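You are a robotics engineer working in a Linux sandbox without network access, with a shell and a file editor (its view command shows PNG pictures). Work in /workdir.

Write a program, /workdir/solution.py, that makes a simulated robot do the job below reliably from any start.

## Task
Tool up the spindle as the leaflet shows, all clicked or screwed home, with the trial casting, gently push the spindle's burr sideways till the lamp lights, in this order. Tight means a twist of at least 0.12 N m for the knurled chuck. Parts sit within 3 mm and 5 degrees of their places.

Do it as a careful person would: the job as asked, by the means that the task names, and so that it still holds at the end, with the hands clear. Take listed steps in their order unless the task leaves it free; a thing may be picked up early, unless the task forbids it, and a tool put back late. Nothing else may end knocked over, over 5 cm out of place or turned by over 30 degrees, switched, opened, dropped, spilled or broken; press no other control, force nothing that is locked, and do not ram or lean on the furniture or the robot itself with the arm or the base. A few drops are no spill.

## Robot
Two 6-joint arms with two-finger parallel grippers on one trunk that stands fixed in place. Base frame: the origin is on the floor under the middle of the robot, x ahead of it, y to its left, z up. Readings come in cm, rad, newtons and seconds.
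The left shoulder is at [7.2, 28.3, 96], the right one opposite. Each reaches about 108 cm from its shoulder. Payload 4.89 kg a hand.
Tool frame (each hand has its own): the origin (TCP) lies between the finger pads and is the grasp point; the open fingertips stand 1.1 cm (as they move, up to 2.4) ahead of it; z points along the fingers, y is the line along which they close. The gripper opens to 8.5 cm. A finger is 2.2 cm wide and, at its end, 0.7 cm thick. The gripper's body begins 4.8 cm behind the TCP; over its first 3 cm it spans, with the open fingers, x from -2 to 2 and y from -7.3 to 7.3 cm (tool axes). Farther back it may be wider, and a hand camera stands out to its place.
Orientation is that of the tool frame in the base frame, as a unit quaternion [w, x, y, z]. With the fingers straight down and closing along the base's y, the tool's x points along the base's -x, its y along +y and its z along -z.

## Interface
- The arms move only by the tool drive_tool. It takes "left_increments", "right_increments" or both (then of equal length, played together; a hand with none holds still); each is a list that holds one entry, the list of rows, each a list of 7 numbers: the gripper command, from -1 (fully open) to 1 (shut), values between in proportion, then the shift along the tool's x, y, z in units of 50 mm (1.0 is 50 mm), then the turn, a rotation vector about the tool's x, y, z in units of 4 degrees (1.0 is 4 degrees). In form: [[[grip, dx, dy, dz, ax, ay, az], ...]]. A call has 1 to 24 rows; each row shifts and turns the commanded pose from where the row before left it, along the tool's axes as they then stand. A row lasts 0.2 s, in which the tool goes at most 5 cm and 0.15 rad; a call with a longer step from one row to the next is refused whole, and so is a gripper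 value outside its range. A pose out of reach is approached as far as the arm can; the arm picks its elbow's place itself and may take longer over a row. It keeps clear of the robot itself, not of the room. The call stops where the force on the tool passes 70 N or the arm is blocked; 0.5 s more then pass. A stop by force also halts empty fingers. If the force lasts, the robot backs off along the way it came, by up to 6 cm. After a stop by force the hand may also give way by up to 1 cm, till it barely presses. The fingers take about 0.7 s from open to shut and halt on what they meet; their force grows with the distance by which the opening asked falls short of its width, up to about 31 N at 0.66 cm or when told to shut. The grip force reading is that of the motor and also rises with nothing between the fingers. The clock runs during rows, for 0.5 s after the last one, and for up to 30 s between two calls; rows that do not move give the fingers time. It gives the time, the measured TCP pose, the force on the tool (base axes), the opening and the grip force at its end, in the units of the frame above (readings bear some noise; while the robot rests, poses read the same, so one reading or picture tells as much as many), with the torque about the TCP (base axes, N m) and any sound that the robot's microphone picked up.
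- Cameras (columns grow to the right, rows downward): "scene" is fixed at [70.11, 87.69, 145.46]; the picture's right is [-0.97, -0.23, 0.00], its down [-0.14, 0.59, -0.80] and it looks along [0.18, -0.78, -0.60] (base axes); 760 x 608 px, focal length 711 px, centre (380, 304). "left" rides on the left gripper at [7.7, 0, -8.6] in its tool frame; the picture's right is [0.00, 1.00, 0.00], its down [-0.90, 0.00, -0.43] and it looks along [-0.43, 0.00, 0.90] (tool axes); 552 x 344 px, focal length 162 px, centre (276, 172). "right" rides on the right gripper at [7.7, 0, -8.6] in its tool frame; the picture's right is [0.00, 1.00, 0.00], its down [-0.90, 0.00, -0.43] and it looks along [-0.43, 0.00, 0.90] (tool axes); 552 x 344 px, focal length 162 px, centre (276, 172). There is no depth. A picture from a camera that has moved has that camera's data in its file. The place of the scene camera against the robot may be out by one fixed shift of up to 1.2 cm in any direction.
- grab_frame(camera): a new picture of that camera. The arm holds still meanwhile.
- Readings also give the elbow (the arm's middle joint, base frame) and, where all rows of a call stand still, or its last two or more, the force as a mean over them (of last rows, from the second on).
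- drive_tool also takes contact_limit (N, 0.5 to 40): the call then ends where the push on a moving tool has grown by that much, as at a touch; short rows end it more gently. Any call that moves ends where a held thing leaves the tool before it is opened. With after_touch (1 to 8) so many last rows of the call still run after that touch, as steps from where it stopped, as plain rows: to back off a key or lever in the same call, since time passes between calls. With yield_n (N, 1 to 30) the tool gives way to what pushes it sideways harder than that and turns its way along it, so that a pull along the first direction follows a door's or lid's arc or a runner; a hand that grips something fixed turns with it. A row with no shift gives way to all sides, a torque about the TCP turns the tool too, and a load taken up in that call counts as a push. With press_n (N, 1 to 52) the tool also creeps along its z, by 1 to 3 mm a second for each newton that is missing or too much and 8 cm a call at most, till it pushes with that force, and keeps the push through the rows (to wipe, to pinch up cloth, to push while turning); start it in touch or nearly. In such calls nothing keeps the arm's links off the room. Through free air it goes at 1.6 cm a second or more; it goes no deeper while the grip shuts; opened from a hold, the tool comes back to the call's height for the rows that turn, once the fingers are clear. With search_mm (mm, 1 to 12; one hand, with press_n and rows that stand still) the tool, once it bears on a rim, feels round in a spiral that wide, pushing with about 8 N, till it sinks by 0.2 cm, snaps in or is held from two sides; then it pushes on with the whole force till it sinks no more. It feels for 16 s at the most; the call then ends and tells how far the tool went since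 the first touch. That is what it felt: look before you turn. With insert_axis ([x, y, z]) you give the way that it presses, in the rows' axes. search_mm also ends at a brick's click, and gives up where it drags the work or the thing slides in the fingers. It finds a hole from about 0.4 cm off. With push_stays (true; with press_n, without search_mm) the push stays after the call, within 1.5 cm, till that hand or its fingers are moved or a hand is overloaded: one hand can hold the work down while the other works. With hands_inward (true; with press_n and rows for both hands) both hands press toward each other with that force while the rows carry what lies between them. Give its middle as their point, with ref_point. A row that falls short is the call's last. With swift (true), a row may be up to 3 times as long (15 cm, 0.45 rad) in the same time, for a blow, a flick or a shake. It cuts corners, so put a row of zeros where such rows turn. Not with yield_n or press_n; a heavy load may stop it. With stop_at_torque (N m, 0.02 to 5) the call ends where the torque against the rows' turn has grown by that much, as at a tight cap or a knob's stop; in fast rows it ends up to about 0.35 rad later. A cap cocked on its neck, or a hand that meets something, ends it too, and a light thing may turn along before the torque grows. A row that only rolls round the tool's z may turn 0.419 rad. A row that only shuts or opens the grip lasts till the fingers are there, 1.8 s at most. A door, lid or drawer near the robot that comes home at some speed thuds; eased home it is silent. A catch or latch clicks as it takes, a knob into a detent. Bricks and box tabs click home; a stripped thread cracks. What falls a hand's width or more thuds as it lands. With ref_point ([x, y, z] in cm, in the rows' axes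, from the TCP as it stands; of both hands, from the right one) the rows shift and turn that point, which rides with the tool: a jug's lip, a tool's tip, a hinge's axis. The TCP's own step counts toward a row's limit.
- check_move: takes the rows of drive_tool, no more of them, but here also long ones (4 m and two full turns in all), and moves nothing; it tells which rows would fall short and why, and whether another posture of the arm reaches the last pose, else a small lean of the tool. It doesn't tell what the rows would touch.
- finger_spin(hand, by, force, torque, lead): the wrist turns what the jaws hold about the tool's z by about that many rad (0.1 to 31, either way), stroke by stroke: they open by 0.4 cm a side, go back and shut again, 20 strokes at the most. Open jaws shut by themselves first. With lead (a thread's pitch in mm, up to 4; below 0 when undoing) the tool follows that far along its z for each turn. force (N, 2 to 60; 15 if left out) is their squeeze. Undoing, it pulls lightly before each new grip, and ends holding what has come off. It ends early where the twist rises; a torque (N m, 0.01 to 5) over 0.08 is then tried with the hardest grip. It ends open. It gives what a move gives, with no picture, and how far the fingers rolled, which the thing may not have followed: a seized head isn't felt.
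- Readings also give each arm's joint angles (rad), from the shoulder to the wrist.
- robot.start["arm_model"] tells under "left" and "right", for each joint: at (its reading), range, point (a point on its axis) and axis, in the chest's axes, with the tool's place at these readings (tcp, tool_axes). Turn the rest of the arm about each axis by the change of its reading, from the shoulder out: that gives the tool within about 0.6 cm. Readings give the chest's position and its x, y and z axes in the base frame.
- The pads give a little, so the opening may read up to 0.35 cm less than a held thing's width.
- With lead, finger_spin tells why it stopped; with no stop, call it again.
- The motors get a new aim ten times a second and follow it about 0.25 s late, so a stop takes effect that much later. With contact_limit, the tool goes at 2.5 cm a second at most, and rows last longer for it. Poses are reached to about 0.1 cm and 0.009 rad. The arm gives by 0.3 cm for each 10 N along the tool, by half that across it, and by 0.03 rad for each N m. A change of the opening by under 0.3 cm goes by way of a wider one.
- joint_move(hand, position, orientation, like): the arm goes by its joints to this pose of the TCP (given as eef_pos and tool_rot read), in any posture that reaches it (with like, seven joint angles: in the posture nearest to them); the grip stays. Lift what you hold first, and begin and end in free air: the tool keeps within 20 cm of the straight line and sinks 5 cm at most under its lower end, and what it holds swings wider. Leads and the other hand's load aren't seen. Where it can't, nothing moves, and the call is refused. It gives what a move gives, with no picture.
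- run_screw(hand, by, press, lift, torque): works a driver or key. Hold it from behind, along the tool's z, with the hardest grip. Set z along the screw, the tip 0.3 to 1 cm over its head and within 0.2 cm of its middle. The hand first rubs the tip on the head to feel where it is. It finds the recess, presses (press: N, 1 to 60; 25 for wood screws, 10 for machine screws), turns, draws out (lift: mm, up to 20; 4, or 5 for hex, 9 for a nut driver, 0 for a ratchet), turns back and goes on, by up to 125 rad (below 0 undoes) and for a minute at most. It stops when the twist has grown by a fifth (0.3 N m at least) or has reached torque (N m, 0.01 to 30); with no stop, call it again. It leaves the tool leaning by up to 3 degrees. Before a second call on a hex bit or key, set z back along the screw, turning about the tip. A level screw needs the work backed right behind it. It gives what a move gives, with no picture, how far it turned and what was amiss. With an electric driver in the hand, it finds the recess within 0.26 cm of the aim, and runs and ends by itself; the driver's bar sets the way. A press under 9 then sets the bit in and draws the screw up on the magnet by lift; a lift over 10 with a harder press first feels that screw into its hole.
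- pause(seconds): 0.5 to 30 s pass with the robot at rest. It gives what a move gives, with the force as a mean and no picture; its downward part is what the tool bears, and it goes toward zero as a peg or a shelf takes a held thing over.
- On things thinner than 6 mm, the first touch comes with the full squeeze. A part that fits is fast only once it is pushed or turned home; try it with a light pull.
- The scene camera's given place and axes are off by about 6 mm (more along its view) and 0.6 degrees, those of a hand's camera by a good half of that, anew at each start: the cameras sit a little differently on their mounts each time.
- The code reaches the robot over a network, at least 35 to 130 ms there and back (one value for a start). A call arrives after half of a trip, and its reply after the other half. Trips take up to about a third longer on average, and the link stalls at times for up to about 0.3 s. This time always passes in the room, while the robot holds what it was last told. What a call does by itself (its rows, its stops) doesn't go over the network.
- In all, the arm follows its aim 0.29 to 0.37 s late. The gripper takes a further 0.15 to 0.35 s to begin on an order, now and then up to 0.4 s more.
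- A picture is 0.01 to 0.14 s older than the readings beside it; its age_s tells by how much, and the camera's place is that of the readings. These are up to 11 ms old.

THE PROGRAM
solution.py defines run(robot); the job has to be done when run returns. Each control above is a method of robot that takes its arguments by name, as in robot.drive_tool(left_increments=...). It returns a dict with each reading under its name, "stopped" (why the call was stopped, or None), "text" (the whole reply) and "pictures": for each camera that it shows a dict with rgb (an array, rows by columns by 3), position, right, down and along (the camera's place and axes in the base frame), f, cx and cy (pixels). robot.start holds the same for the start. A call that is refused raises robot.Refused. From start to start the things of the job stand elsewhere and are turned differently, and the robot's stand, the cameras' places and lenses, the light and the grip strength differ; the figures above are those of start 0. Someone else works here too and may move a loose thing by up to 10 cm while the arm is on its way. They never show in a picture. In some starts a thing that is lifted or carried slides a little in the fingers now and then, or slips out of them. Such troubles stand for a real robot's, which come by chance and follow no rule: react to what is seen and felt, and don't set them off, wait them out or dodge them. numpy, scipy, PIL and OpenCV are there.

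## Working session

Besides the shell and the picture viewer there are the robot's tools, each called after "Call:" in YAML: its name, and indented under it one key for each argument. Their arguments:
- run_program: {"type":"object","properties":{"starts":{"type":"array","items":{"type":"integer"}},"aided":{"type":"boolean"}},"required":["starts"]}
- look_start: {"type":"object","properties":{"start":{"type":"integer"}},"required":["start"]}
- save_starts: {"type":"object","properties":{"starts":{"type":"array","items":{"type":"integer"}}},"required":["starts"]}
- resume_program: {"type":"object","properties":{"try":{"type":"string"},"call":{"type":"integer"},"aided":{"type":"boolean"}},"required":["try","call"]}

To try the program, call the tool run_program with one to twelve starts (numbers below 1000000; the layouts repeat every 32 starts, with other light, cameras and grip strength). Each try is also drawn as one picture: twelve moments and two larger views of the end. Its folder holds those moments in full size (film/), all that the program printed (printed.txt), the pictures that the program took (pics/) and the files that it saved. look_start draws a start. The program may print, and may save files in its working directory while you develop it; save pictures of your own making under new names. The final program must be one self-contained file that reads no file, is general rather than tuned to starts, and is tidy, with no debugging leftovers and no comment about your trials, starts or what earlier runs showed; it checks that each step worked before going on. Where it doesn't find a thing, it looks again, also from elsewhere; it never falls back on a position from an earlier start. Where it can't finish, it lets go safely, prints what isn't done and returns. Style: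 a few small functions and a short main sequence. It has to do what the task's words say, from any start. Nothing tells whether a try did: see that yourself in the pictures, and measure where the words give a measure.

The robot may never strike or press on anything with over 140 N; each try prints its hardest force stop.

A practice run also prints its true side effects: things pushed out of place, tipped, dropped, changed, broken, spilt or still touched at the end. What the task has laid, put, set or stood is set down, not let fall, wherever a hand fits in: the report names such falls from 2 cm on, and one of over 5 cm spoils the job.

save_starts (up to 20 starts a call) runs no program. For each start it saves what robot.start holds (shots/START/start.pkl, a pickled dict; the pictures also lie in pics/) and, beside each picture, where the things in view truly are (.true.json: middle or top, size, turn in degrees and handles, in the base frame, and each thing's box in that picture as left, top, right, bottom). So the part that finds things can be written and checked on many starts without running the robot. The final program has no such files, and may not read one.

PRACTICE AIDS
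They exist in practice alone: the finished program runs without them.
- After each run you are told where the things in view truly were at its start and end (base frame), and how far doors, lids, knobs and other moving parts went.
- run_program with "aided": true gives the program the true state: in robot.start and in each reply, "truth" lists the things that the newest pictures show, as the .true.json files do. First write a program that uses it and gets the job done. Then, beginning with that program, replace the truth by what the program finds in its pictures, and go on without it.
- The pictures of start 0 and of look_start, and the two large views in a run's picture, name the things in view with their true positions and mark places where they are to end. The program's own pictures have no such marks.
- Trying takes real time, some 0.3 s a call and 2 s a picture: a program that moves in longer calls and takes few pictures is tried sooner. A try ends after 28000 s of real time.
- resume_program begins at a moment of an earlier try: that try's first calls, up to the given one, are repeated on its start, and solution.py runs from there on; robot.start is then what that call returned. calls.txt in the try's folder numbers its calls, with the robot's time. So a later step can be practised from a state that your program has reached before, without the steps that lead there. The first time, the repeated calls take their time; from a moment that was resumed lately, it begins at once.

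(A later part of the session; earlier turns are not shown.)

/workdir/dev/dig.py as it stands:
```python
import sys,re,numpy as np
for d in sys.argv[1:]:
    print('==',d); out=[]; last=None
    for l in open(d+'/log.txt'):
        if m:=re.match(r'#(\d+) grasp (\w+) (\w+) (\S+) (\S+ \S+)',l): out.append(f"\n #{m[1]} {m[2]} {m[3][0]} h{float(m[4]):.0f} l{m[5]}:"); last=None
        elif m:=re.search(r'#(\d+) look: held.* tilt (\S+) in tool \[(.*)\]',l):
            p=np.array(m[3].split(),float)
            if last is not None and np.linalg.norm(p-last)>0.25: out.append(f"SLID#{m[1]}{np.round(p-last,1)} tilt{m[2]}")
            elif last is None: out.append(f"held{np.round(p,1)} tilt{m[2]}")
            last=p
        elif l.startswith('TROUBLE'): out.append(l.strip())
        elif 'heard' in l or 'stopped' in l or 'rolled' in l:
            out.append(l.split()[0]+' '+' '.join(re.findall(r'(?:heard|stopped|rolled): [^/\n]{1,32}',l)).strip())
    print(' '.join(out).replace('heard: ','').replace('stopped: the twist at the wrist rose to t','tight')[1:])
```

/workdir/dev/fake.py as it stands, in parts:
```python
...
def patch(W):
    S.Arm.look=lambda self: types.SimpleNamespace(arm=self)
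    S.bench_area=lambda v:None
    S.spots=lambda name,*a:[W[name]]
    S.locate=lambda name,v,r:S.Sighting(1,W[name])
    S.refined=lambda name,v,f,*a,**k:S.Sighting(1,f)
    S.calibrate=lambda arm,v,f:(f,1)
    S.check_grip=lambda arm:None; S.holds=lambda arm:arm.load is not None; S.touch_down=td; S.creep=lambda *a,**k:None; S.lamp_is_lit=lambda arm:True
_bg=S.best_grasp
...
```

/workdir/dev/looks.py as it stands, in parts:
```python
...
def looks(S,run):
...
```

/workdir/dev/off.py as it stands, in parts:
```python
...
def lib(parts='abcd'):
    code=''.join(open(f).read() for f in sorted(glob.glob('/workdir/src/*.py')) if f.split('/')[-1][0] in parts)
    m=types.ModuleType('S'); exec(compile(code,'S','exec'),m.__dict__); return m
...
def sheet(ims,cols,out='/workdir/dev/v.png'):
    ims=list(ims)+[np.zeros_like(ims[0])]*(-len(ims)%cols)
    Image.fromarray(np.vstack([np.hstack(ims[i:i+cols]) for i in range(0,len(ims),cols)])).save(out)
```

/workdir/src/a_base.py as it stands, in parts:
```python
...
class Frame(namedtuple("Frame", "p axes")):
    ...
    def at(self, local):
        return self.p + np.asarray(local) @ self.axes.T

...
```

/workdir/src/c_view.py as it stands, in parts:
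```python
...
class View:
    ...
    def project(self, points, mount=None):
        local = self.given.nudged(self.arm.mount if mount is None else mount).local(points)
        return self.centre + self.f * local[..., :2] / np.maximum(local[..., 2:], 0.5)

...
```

Call:
run_program:
  starts: [34,56,52,61,35,39,40,42,43,44,46,49]
  aided: true

```text
start 34: the program ran to its end; ended at 535 s after 220 calls; force stops 0; side effects: none; picture: runs/035_start34/film.png
truly, at the start (base frame, cm): rubber boot middle [99.9, -12.0, 75.6], turned 36.0 degrees; clamp ring middle [72.5, -34.9, 74.5], turned -151.0 degrees; knurled chuck middle [98.0, -21.9, 75.6], turned 8.0 degrees; round burr middle [92.9, -33.2, 75.6], turned -81.0 degrees; trial casting middle [90.0, 38.1, 76.3], turned -176.0 degrees; test spindle middle [80.0, 3.0, 79.4], turned -90.0 degrees; test spindle nose middle [80.0, 3.0, 88.5], turned to 0.0 degrees (shut -4.0, open 4.0)
truly, at the end (base frame, cm): rubber boot middle [80.0, 3.0, 85.5], turned 36.0 degrees; clamp ring middle [80.0, 3.0, 84.5], turned -116.0 degrees; knurled chuck middle [80.0, 3.0, 93.5], turned 14.0 degrees; round burr middle [80.0, 3.0, 95.7], turned -94.0 degrees; trial casting middle [90.0, 38.3, 76.3], turned -175.0 degrees; test spindle middle [80.0, 3.0, 79.4], turned -90.0 degrees
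truly, parts that move: test spindle nose turns from -4 (shut) to 4 (open) degrees: 0 at the start, -0.1 to 0.3 on the way, -0 at the end; test spindle gimbal turns from -4 (shut) to 4 (open) degrees: 0 at the start, -0.1 to 1.3 on the way, 1.3 at the end
#220 Done

start 56: the program ran to its end; ended at 519 s after 217 calls; force stops 0; side effects: none; picture: runs/035_start56/film.png
truly, at the start (base frame, cm): rubber boot middle [98.0, -18.7, 75.6], turned 20.0 degrees; clamp ring middle [73.2, -12.1, 74.5], turned -121.0 degrees; knurled chuck middle [91.1, -8.7, 75.6], turned 67.0 degrees; round burr middle [76.9, -25.9, 76.4], turned 29.0 degrees; trial casting middle [95.0, 4.4, 76.3], turned 46.0 degrees; test spindle middle [75.0, 8.0, 79.4], turned -90.0 degrees; test spindle nose middle [75.0, 8.0, 88.5], turned to 0.0 degrees (shut -4.0, open 4.0)
truly, at the end (base frame, cm): rubber boot middle [75.0, 8.0, 85.5], turned 20.0 degrees; clamp ring middle [75.0, 8.0, 84.5], turned -96.0 degrees; knurled chuck middle [75.0, 8.0, 93.5], turned 69.0 degrees; round burr middle [75.0, 8.0, 95.7], turned 59.0 degrees; trial casting middle [95.1, 4.5, 76.3], turned 45.0 degrees; test spindle middle [75.0, 8.0, 79.4], turned -90.0 degrees
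truly, parts that move: test spindle nose turns from -4 (shut) to 4 (open) degrees: 0 at the start, -0.2 to 0 on the way, 0 at the end; test spindle gimbal turns from -4 (shut) to 4 (open) degrees: 0 at the start, -0.2 to 0.6 on the way, 0 at the end
#217 Done

start 52: the program ran to its end; ended at 527 s after 217 calls; force stops 0; side effects: none; picture: runs/035_start52/film.png
truly, at the start (base frame, cm): rubber boot middle [96.0, -6.9, 75.6], turned 32.0 degrees; clamp ring middle [82.8, -22.1, 74.5], turned -60.0 degrees; knurled chuck middle [91.4, -36.1, 75.6], turned -5.0 degrees; round burr middle [75.1, -11.4, 76.4], turned -80.0 degrees; trial casting middle [90.8, 31.3, 76.3], turned 67.0 degrees; test spindle middle [85.0, 8.0, 79.4], turned -90.0 degrees; test spindle nose middle [85.0, 8.0, 88.5], turned to 0.0 degrees (shut -4.0, open 4.0)
truly, at the end (base frame, cm): rubber boot middle [85.0, 8.0, 85.5], turned 31.0 degrees; clamp ring middle [85.0, 8.0, 84.5], turned -30.0 degrees; knurled chuck middle [85.0, 8.0, 93.5], turned 45.0 degrees; round burr middle [85.0, 8.0, 95.7], turned -80.0 degrees; trial casting middle [90.9, 31.3, 76.3], turned 67.0 degrees; test spindle middle [85.0, 8.0, 79.4], turned -90.0 degrees
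truly, parts that move: test spindle nose turns from -4 (shut) to 4 (open) degrees: 0 at the start, -0.3 to 0.1 on the way, 0 at the end; test spindle gimbal turns from -4 (shut) to 4 (open) degrees: 0 at the start, 0 to 1.2 on the way, 1.2 at the end
#217 Done

start 61: the program ran to its end; ended at 541 s after 219 calls; force stops 0; side effects: none; picture: runs/035_start61/film.png
truly, at the start (base frame, cm): rubber boot middle [88.5, 5.0, 75.6], turned 167.0 degrees; clamp ring middle [94.6, -9.7, 74.5], turned -146.0 degrees; knurled chuck middle [85.9, 11.7, 75.6], turned -54.0 degrees; round burr middle [85.5, -9.7, 76.4], turned -64.0 degrees; trial casting middle [74.0, 38.3, 76.3], turned 153.0 degrees; test spindle middle [75.0, 8.0, 79.4], turned -90.0 degrees; barrel burr middle [86.5, -25.0, 76.8], turned -90.0 degrees; tapered burr middle [86.5, -17.0, 76.9], turned -90.0 degrees; test spindle nose middle [75.0, 8.0, 88.5], turned to 0.0 degrees (shut -4.0, open 4.0); test spindle gimbal middle [75.0, 8.0, 84.6], turned to 0.0 degrees (shut -4.0, open 4.0)
truly, at the end (base frame, cm): rubber boot middle [75.0, 8.0, 85.5], turned 167.0 degrees; clamp ring middle [75.0, 8.0, 84.5], turned -147.0 degrees; knurled chuck middle [75.0, 8.0, 93.5], turned -49.0 degrees; round burr middle [75.0, 8.0, 95.7], turned -44.0 degrees; trial casting middle [73.9, 38.1, 76.3], turned 152.0 degrees; test spindle middle [75.0, 8.0, 79.4], turned -90.0 degrees
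truly, parts that move: test spindle nose turns from -4 (shut) to 4 (open) degrees: 0 at the start, -0.1 to 0.1 on the way, -0 at the end; test spindle gimbal turns from -4 (shut) to 4 (open) degrees: 0 at the start, -0.1 to 1.1 on the way, -0.1 at the end
#219 Done

start 35: the program ran to its end; ended at 528 s after 216 calls; force stops 0; side effects: none; picture: runs/035_start35/film.png
truly, at the start (base frame, cm): rubber boot middle [73.7, -36.8, 75.6], turned 129.0 degrees; clamp ring middle [87.0, -45.6, 74.5], turned -104.0 degrees; knurled chuck middle [107.0, -32.9, 75.6], turned 116.0 degrees; round burr middle [84.6, -16.3, 76.4], turned -100.0 degrees; trial casting middle [86.5, 23.7, 76.3], turned 26.0 degrees; test spindle middle [80.0, -2.0, 79.4], turned -90.0 degrees; test spindle nose middle [80.0, -2.0, 88.5], turned to 0.0 degrees (shut -4.0, open 4.0); barrel burr middle [91.5, -35.0, 76.8], turned -90.0 degrees; tapered burr middle [91.5, -27.0, 76.9], turned -90.0 degrees
truly, at the end (base frame, cm): rubber boot middle [80.0, -2.0, 85.5], turned 163.0 degrees; clamp ring middle [80.0, -2.0, 84.5], turned -64.0 degrees; knurled chuck middle [80.0, -2.0, 93.5], turned 151.0 degrees; round burr middle [80.0, -2.0, 95.7], turned -100.0 degrees; trial casting middle [86.2, 23.8, 76.3], turned 27.0 degrees; test spindle middle [80.0, -2.0, 79.4], turned -90.0 degrees
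truly, parts that move: test spindle nose turns from -4 (shut) to 4 (open) degrees: 0 at the start, -0.2 to 0 on the way, -0 at the end; test spindle gimbal turns from -4 (shut) to 4 (open) degrees: 0 at the start, -0.1 to 0.3 on the way, -0 at the end
#216 Done

start 39: the program ran to its end; ended at 596 s after 249 calls; force stops 0; side effects: none; picture: runs/035_start39/film.png
truly, at the start (base frame, cm): rubber boot middle [76.9, -21.0, 75.6], turned -50.0 degrees; clamp ring middle [95.5, 1.4, 74.5], turned 107.0 degrees; knurled chuck middle [77.1, -8.6, 75.6], turned -15.0 degrees; round burr middle [77.3, -2.4, 76.4], turned -37.0 degrees; trial casting middle [79.9, 40.0, 76.3], turned -88.0 degrees; test spindle middle [80.0, 13.0, 79.4], turned -90.0 degrees; test spindle nose middle [80.0, 13.0, 88.5], turned to 0.0 degrees (shut -4.0, open 4.0)
truly, at the end (base frame, cm): rubber boot middle [80.0, 13.0, 85.5], turned -54.0 degrees; clamp ring middle [80.0, 13.0, 84.5], turned 117.0 degrees; knurled chuck middle [80.0, 13.0, 93.5], turned 13.0 degrees; round burr middle [80.0, 13.0, 95.7], turned -37.0 degrees; trial casting middle [79.9, 40.1, 76.3], turned -88.0 degrees; test spindle middle [80.0, 13.0, 79.4], turned -90.0 degrees
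truly, parts that move: test spindle nose turns from -4 (shut) to 4 (open) degrees: 0 at the start, -0.2 to 0.1 on the way, -0 at the end; test spindle gimbal turns from -4 (shut) to 4 (open) degrees: 0 at the start, 0 to 1 on the way, 1 at the end
#66 TROUBLE the boot is not where it was
#249 Done

start 40: the program ran to its end; ended at 544 s after 221 calls; force stops 0; side effects: none; picture: runs/035_start40/film.png
truly, at the start (base frame, cm): rubber boot middle [75.5, -35.3, 75.6], turned 144.0 degrees; clamp ring middle [76.0, -14.9, 74.5], turned 43.0 degrees; knurled chuck middle [67.4, -12.7, 75.6], turned 113.0 degrees; round burr middle [90.8, -11.4, 76.4], turned -15.0 degrees; trial casting middle [79.3, 35.3, 76.3], turned -13.0 degrees; test spindle middle [75.0, 8.0, 79.4], turned -90.0 degrees; test spindle nose middle [75.0, 8.0, 88.5], turned to 0.0 degrees (shut -4.0, open 4.0)
truly, at the end (base frame, cm): rubber boot middle [75.0, 8.0, 85.5], turned -176.0 degrees; clamp ring middle [75.0, 8.0, 84.5], turned 43.0 degrees; knurled chuck middle [75.0, 8.0, 93.5], turned 141.0 degrees; round burr middle [75.0, 8.0, 95.7], turned 5.0 degrees; trial casting middle [79.5, 35.4, 76.3], turned -13.0 degrees; test spindle middle [75.0, 8.0, 79.4], turned -90.0 degrees
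truly, parts that move: test spindle nose turns from -4 (shut) to 4 (open) degrees: 0 at the start, 0 to 0.1 on the way, -0 at the end; test spindle gimbal turns from -4 (shut) to 4 (open) degrees: 0 at the start, -0.2 to 0.1 on the way, 0 at the end
#221 Done

start 42: the program ran to its end; ended at 990 s after 395 calls; force stops 0; side effects: ts burr on the floor; picture: runs/035_start42/film.png
truly, at the start (base frame, cm): rubber boot middle [92.0, 24.8, 75.6], turned -168.0 degrees; clamp ring middle [92.9, 14.8, 74.5], turned -16.0 degrees; knurled chuck middle [76.0, -29.8, 75.6], turned 31.0 degrees; round burr middle [70.4, -11.9, 76.4], turned -145.0 degrees; trial casting middle [74.8, 40.0, 76.3], turned -13.0 degrees; test spindle middle [75.0, 18.0, 79.4], turned -90.0 degrees; test spindle nose middle [75.0, 18.0, 88.5], turned to 0.0 degrees (shut -4.0, open 4.0); test spindle gimbal middle [75.0, 18.0, 84.6], turned to 0.0 degrees (shut -4.0, open 4.0)
truly, at the end (base frame, cm): rubber boot middle [75.0, 18.0, 85.5], turned -178.0 degrees; clamp ring middle [75.0, 18.0, 84.5], turned -2.0 degrees; knurled chuck middle [75.0, 18.0, 93.5], turned 80.0 degrees; trial casting middle [74.8, 40.0, 76.3], turned -13.0 degrees; test spindle middle [75.0, 18.0, 79.4], turned -90.0 degrees
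truly, parts that move: test spindle nose turns from -4 (shut) to 4 (open) degrees: 0 at the start, -0.1 to 0.3 on the way, 0 at the end; test spindle gimbal turns from -4 (shut) to 4 (open) degrees: 0 at the start, -0.4 to 0.1 on the way, 0 at the end
#94 TROUBLE the ring is not where it was
#206 TROUBLE the left arm did not arrive (stopped in row 10 (left hand): the held thing left the tool; the commanded pose is now the measured one)
#234 TROUBLE the burr was not found
#264 TROUBLE the burr was not found
#294 TROUBLE the burr was not found
#325 TROUBLE the burr was not found
#354 TROUBLE the burr was not found
#384 TROUBLE the burr was not found
#395 Not done: put_on burr; push_burr casting; put_back casting;

start 43: the program ran to its end; ended at 547 s after 219 calls; force stops 0; side effects: none; picture: runs/035_start43/film.png
truly, at the start (base frame, cm): rubber boot middle [65.3, -21.5, 75.6], turned 112.0 degrees; clamp ring middle [90.5, -7.1, 74.5], turned -36.0 degrees; knurled chuck middle [70.3, -35.4, 75.6], turned 90.0 degrees; round burr middle [83.1, -10.7, 76.4], turned -42.0 degrees; trial casting middle [81.6, 33.4, 76.3], turned 117.0 degrees; test spindle middle [75.0, -2.0, 79.4], turned -90.0 degrees; test spindle nose middle [75.0, -2.0, 88.5], turned to 0.0 degrees (shut -4.0, open 4.0); tapered burr middle [86.5, -27.0, 76.9], turned -90.0 degrees; barrel burr middle [86.5, -35.0, 76.8], turned -90.0 degrees
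truly, at the end (base frame, cm): rubber boot middle [75.0, -2.0, 85.5], turned 143.0 degrees; clamp ring middle [75.0, -2.0, 84.5], turned -36.0 degrees; knurled chuck middle [75.0, -2.0, 93.5], turned 133.0 degrees; round burr middle [75.0, -2.0, 95.7], turned -32.0 degrees; trial casting middle [81.6, 33.4, 76.3], turned 117.0 degrees; test spindle middle [75.0, -2.0, 79.4], turned -90.0 degrees
truly, parts that move: test spindle nose turns from -4 (shut) to 4 (open) degrees: 0 at the start, -0.1 to 0.2 on the way, -0 at the end; test spindle gimbal turns from -4 (shut) to 4 (open) degrees: 0 at the start, 0 to 0 on the way, 0 at the end
#219 Done

start 44: the program ran to its end; ended at 526 s after 214 calls; force stops 0; side effects: none; picture: runs/035_start44/film.png
truly, at the start (base frame, cm): rubber boot middle [96.9, 2.6, 75.6], turned 167.0 degrees; clamp ring middle [75.0, -25.5, 74.5], turned -16.0 degrees; knurled chuck middle [71.6, -36.3, 75.6], turned 13.0 degrees; round burr middle [90.2, -14.3, 76.4], turned 171.0 degrees; trial casting middle [81.0, 42.3, 76.3], turned -126.0 degrees; test spindle middle [80.0, 3.0, 79.4], turned -90.0 degrees; test spindle nose middle [80.0, 3.0, 88.5], turned to 0.0 degrees (shut -4.0, open 4.0); barrel burr middle [91.5, -30.0, 76.8], turned -90.0 degrees; tapered burr middle [91.5, -22.0, 76.9], turned -90.0 degrees
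truly, at the end (base frame, cm): rubber boot middle [80.0, 3.0, 85.5], turned 180.0 degrees; clamp ring middle [80.0, 3.0, 84.5], turned 15.0 degrees; knurled chuck middle [80.0, 3.0, 93.5], turned 63.0 degrees; round burr middle [80.0, 3.0, 95.7], turned -170.0 degrees; trial casting middle [80.9, 42.4, 76.3], turned -126.0 degrees; test spindle middle [80.0, 3.0, 79.4], turned -90.0 degrees
truly, parts that move: test spindle nose turns from -4 (shut) to 4 (open) degrees: 0 at the start, -0.1 to 0.1 on the way, 0 at the end; test spindle gimbal turns from -4 (shut) to 4 (open) degrees: 0 at the start, -0.1 to 0.2 on the way, 0 at the end
#214 Done

start 46: the program ran to its end; ended at 771 s after 353 calls; force stops 0; side effects: none; picture: runs/035_start46/film.png
truly, at the start (base frame, cm): rubber boot middle [100.0, -6.5, 75.6], turned 103.0 degrees; clamp ring middle [82.0, -41.6, 74.5], turned -143.0 degrees; knurled chuck middle [77.3, -21.6, 75.6], turned -164.0 degrees; round burr middle [93.8, -6.7, 76.4], turned -84.0 degrees; trial casting middle [84.8, 26.5, 76.3], turned 166.0 degrees; test spindle middle [80.0, 3.0, 79.4], turned -90.0 degrees; test spindle nose middle [80.0, 3.0, 88.5], turned to 0.0 degrees (shut -4.0, open 4.0)
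truly, at the end (base frame, cm): rubber boot middle [80.0, 3.0, 85.5], turned 128.0 degrees; clamp ring middle [80.0, 3.0, 84.5], turned -98.0 degrees; knurled chuck middle [80.0, 3.0, 93.5], turned -130.0 degrees; round burr middle [80.0, 3.0, 95.7], turned -65.0 degrees; trial casting middle [84.8, 26.7, 76.3], turned 165.0 degrees; test spindle middle [80.0, 3.0, 79.4], turned -90.0 degrees
truly, parts that move: test spindle nose turns from -4 (shut) to 4 (open) degrees: 0 at the start, -0.3 to 0.3 on the way, -0 at the end; test spindle gimbal turns from -4 (shut) to 4 (open) degrees: 0 at the start, 0 to 0.7 on the way, 0.7 at the end
#75 TROUBLE the right arm did not arrive (stopped in row 10 (right hand): the held thing left the tool; the commanded pose is now the measured one)
#119 TROUBLE the right arm did not arrive (stopped in row 8 (right hand): the held thing left the tool; the commanded pose is now the measured one)
#287 TROUBLE the left arm did not arrive (stopped in row 17 (left hand): the held thing left the tool; the commanded pose is now the measured one)
#353 Done

start 49: the program ran to its end; ended at 870 s after 352 calls; force stops 0; side effects: none; picture: runs/035_start49/film.png
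truly, at the start (base frame, cm): rubber boot middle [64.9, -23.6, 75.6], turned 155.0 degrees; clamp ring middle [68.8, -10.0, 74.5], turned -87.0 degrees; knurled chuck middle [94.3, -25.6, 75.6], turned -116.0 degrees; round burr middle [84.8, -33.2, 76.4], turned -135.0 degrees; trial casting middle [70.3, 37.4, 76.3], turned -118.0 degrees; test spindle middle [75.0, 8.0, 79.4], turned -90.0 degrees; test spindle nose middle [75.0, 8.0, 88.5], turned to 0.0 degrees (shut -4.0, open 4.0); barrel burr middle [86.5, -25.0, 76.8], turned -90.0 degrees
truly, at the end (base frame, cm): rubber boot middle [75.0, 8.0, 85.5], turned -175.0 degrees; clamp ring middle [75.0, 8.0, 84.5], turned -67.0 degrees; knurled chuck middle [75.0, 8.0, 93.5], turned -80.0 degrees; round burr middle [83.6, -23.3, 74.6], turned 173.0 degrees; trial casting middle [70.3, 37.4, 76.3], turned -118.0 degrees; test spindle middle [75.0, 8.0, 79.4], turned -90.0 degrees
truly, parts that move: test spindle nose turns from -4 (shut) to 4 (open) degrees: 0 at the start, -0.4 to 0.2 on the way, 0 at the end; test spindle gimbal turns from -4 (shut) to 4 (open) degrees: 0 at the start, 0 to 0.3 on the way, 0 at the end
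#168 TROUBLE the right arm did not arrive (stopped in row 10 (right hand): the held thing left the tool; the commanded pose is now the measured one)
#195 TROUBLE no hand can take the burr
#225 TROUBLE no hand can take the burr
#254 TROUBLE no hand can take the burr
#282 TROUBLE no hand can take the burr
#311 TROUBLE no hand can take the burr
#341 TROUBLE no hand can take the burr
#352 Not done: put_on burr; push_burr casting; put_back casting;
```

```bash
cd /workdir && python dev/dig.py runs/035_start{42,46,49} | cut -c1-420; for s in 42 46 49; do echo "== $s"; grep -B3 -A3 "held thing left" runs/035_start$s/log.txt | grep -v fit | cut -c1-200 | grep -v ^TROUBLE; grep "^locate" runs/035_start$s/log.txt | tail -n +7 | grep -v casting | head -12; done
```

```text
== runs/035_start42
 #59 boot l h-20 l45 2: held[-0.2  0.   1. ] tilt0 #85 snap 
 #88 ring l h-60 l45 2: TROUBLE the ring is not where it was 
 #124 ring l h-100 l45 2: held[-0.7  0.   1.8] tilt0 #150 snap 
 #153 chuck r h20 l45 2: held[-1.1 -0.   2.3] tilt1 #190 rolled: 18.5 keys  #191 rolled: 6.405  tight keys  
 #194 burr l h-50 l10 2: held[-0.3 -0.   2.4] tilt0 #206 thud, thud TROUBLE the left arm did not arrive (stopped in row 10 (left hand): the held thing left the tool; the commanded pose is now the measured one) #207 thud, thud, thud, thud #208 thud, thud, thud TROUBLE the burr was not found TROUBLE the burr was not found TROUBLE the burr was not found TROUBLE the burr was not found TROUBLE the burr was not found TROUB
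== runs/035_start46
 #59 boot r h0 l37 2: held[-0.3 -0.   0.9] tilt1 #75 thud TROUBLE the right arm did not arrive (stopped in row 10 (right hand): the held thing left the tool; the commanded pose is now the measured one) 
 #104 boot r h30 l37 2: held[-0.3  0.   0.9] tilt0 #119  TROUBLE the right arm did not arrive (stopped in row 8 (right hand): the held thing left the tool; the commanded pose is now the measured one) 
 #146 boot r h30 l37 2: held[-0.3 -0.   0.8] tilt0 #171 snap 
 #174 ring r h10 l45 2: held[-0.9  0.   1.6] tilt0 #198 snap 
 #201 chuck r h20 l45 2: held[-1.1  0.   2.2] tilt0 #248 rolled: 18.675 keys  #249 rolled: 6.283  tight keys  
 #252 burr r h30 l10 2: held[-0.4 -0.   2.4] tilt1 #271 snap 
 #274 casting l h76 l0 2: held[-0.   5.   1.7] tilt1 #287 thud TROUBLE the left arm did not arrive (stopped in row 17 (left hand): the held thing left the tool; the commanded pose is now the measured one) 
 #315 casting l h-36 l0 2: held[-0.1 -5.   2. ] tilt2
== runs/035_start49
 #59 boot r h20 l45 2: held[-0.2 -0.   1. ] tilt0 #86 snap 
 #89 ring r h30 l45 2: held[-0.9 -0.   1.6] tilt0 #113 snap 
 #116 chuck r h20 l35 2: held[-1.  -0.   2.2] tilt0 #150 rolled: 18.675 keys  #151 rolled: 6.318  tight keys  
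 #154 burr r h10 l10 2: held[-0.3  0.   2.3] tilt1 #168  TROUBLE the right arm did not arrive (stopped in row 10 (right hand): the held thing left the tool; the commanded pose is now the measured one) TROUBLE no hand can take the burr TROUBLE no hand can take the burr TROUBLE no hand can take the burr TROUBLE no hand can take the burr TROUBLE no hand can take the burr TROUBLE no hand can take the burr
== 42
  #205 look: held burr true-spindle [ -4.7 -29.8   7.4] tilt 0 in tool [-0.3  -0.02  2.4 ]
  #206 t538.8 l drive12  p[73.14  7.18 96.9 ] h-50 t10 F[ 0.5 -0.6  0.3] w0.01 foot [ -1.73 -10.94  18.09] heard: thud, thud / stopped in row 10 (left hand): the held thing left the tool; the commande
  #207 t539.7 r drive1  p[ 48.45 -50.01 111.91] h-180 t-0 F[ 0.3 -0.7 -0.1] w3.67  heard: thud, thud, thud, thud
  #208 t541.1 r drive1  p[ 48.45 -50.02 111.9 ] h-180 t-0 F[ 0.2 -1.4 -0.1] w5.47  heard: thud, thud, thud
  #211 t544.7 l drive1  p[73.03  6.94 96.84] h-50 t10 F[ 0.8 -1.  -0.1] w0.01 foot [ -1.84 -11.18  18.03] 
locate ring 0.8 [90.08  7.71 74.  ] [0. 0. 1.]
locate chuck 0.79 [ 76.03 -29.69  74.  ] [0. 0. 1.]
locate burr 0.81 [ 70.45 -11.75  74.  ] [0. 0. 1.]
locate burr 0.33 [71.3  12.85 75.14] [0.79 0.15 0.59]
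locate burr 0.32 [73.42 35.41 74.04] [-0.98  0.12  0.18]
locate burr 0.31 [110.53 -41.86  73.96] [-0.99  0.02  0.14]
locate burr 0.33 [102.1  -41.91  74.37] [ 0.99 -0.02  0.1 ]
locate burr 0.19 [59.03 22.87 74.29] [ 0.29 -0.89  0.34]
locate burr 0.28 [ 73.89 -42.03  73.79] [0.4  0.39 0.83]
== 46
  #74 look: held boot true-spindle [20.2 -9.4  6.5] tilt 1 in tool [-0.27 -0.    0.86]
  #75 t169.2 r drive14  p[ 97.96  -5.95 101.44] h0 t37 F[ 1.7 -1.8 -2.9] w0.0 foot [18.19 -8.88 24.74] heard: thud / stopped in row 10 (right hand): the held thing left the tool; the commanded pose is
  #76 t170.1 r drive1  p[ 97.86  -5.73 102.04] h0 t37 F[ 0.2 -0.5  0.6] w0.0 foot [18.12 -8.66 25.35] 
locate casting 0.87 [84.78 26.5  74.  ] [0. 0. 1.]
locate boot 0.79 [99.63 -6.14 74.  ] [0. 0. 1.]
--
  #118 look: held boot true-spindle [19.8 -9.   6.6] tilt 0 in tool [-0.34  0.01  0.86]
  #119 t251.2 r drive14  p[ 99.45  -6.22 101.51] h30 t37 F[-0.1 -0.3  0.1] w0.0 foot [19.68 -9.05 24.86] stopped in row 8 (right hand): the held thing left the tool; the commanded pose is now the meas
  #120 t252.1 r drive1  p[ 99.44  -6.2  101.52] h30 t37 F[ 0.5 -0.2  0.5] w0.0 foot [19.67 -9.03 24.87] 
locate casting 0.87 [84.79 26.5  74.  ] [0. 0. 1.]
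locate boot 0.93 [99.41 -3.7  74.  ] [0. 0. 1.]
--
  #286 look: held casting true-spindle [ 4.9 23.6  7.4] tilt 1 in tool [-0.04  5.05  1.68]
  #287 t657.1 l drive24  p[79.96 20.5  92.61] h175 t-0 F[0.  0.7 0.4] w0.0 foot [ 0.51 22.56 14.6 ] heard: thud / stopped in row 17 (left hand): the held thing left the tool; the commanded pose is now
  #292 t662.8 l drive1  p[79.94 20.53 92.59] h175 t-0 F[-0.4  0.7 -0.1] w0.0 foot [ 0.49 22.59 14.58] 
locate casting 0.93 [84.55 25.42 74.  ] [0. 0. 1.]
#315 grasp casting left -36 0 2
locate boot 0.79 [99.63 -6.14 74.  ] [0. 0. 1.]
locate ring 0.72 [ 82.11 -41.53  74.  ] [0. 0. 1.]
locate chuck 0.81 [ 77.41 -21.54  74.  ] [0. 0. 1.]
locate burr 0.82 [93.77 -6.63 74.  ] [0. 0. 1.]
locate boot 0.93 [99.41 -3.7  74.  ] [0. 0. 1.]
locate ring 0.71 [ 82.16 -41.55  74.  ] [0. 0. 1.]
locate chuck 0.84 [ 77.45 -21.54  74.  ] [0. 0. 1.]
locate burr 0.94 [93.84 -6.65 74.  ] [0. 0. 1.]
== 49
  #167 look: held burr true-spindle [  9.9 -41.2   7.5] tilt 1 in tool [-0.3   0.01  2.31]
  #168 t437.8 r drive15  p[ 79.9  -13.2   93.21] h30 t10 F[-0.2  0.2  0.2] w0.02 foot [  5.03 -21.15  14.45] stopped in row 10 (right hand): the held thing left the tool; the commanded pose is now the
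  #169 t438.7 r drive1  p[ 79.9  -13.39  93.17] h30 t10 F[ 0.1 -0.5  0.3] w0.02 foot [  5.03 -21.35  14.41] 
locate casting 0.92 [70.34 37.4  74.  ] [0. 0. 1.]
locate burr 0.6 [ 84.51 -25.35  74.91] [-0.34  0.94 -0.04]
locate burr 0.6 [ 84.51 -25.35  74.91] [-0.34  0.94 -0.04]
locate burr 0.53 [ 84.23 -25.38  74.08] [-0.25  0.96  0.15]
locate burr 0.56 [ 84.28 -25.41  74.34] [-0.27  0.96  0.1 ]
locate burr 0.56 [ 85.04 -23.7   71.93] [-0.48  0.53  0.7 ]
locate burr 0.52 [ 84.31 -25.36  74.12] [-0.28  0.95  0.15]
locate burr 0.4 [ 83.69 -25.59  74.8 ] [-0.14  0.99 -0.01]
```

```bash
cd /workdir/dev && cat > lamps.py <<'E'
from looks import *
S=lib('abcdefg'); ims=[]
for run in sys.argv[1:]:
    L=[l for l in looks(S,run) if l['by']=='lamp_is_lit']
    if not L: continue
    l=L[-1]; v=l['view'](); c=v.project(v.arm.spindle.at([7.4,-0.8,3.6])).astype(int)
    im=cv2.resize(np.pad(v.raw,((60,60),(60,60),(0,0)))[c[1]+60-25:c[1]+60+55,c[0]+60-40:c[0]+60+40],None,fx=2.5,fy=2.5,interpolation=cv2.INTER_CUBIC)
    cv2.putText(im,run.split('start')[-1]+' x%d'%len(L),(4,16),0,0.55,(255,255,0),2); ims.append(im)
sheet(ims,6)
E
python lamps.py ../runs/035_start*
```

```text
(no output)
```

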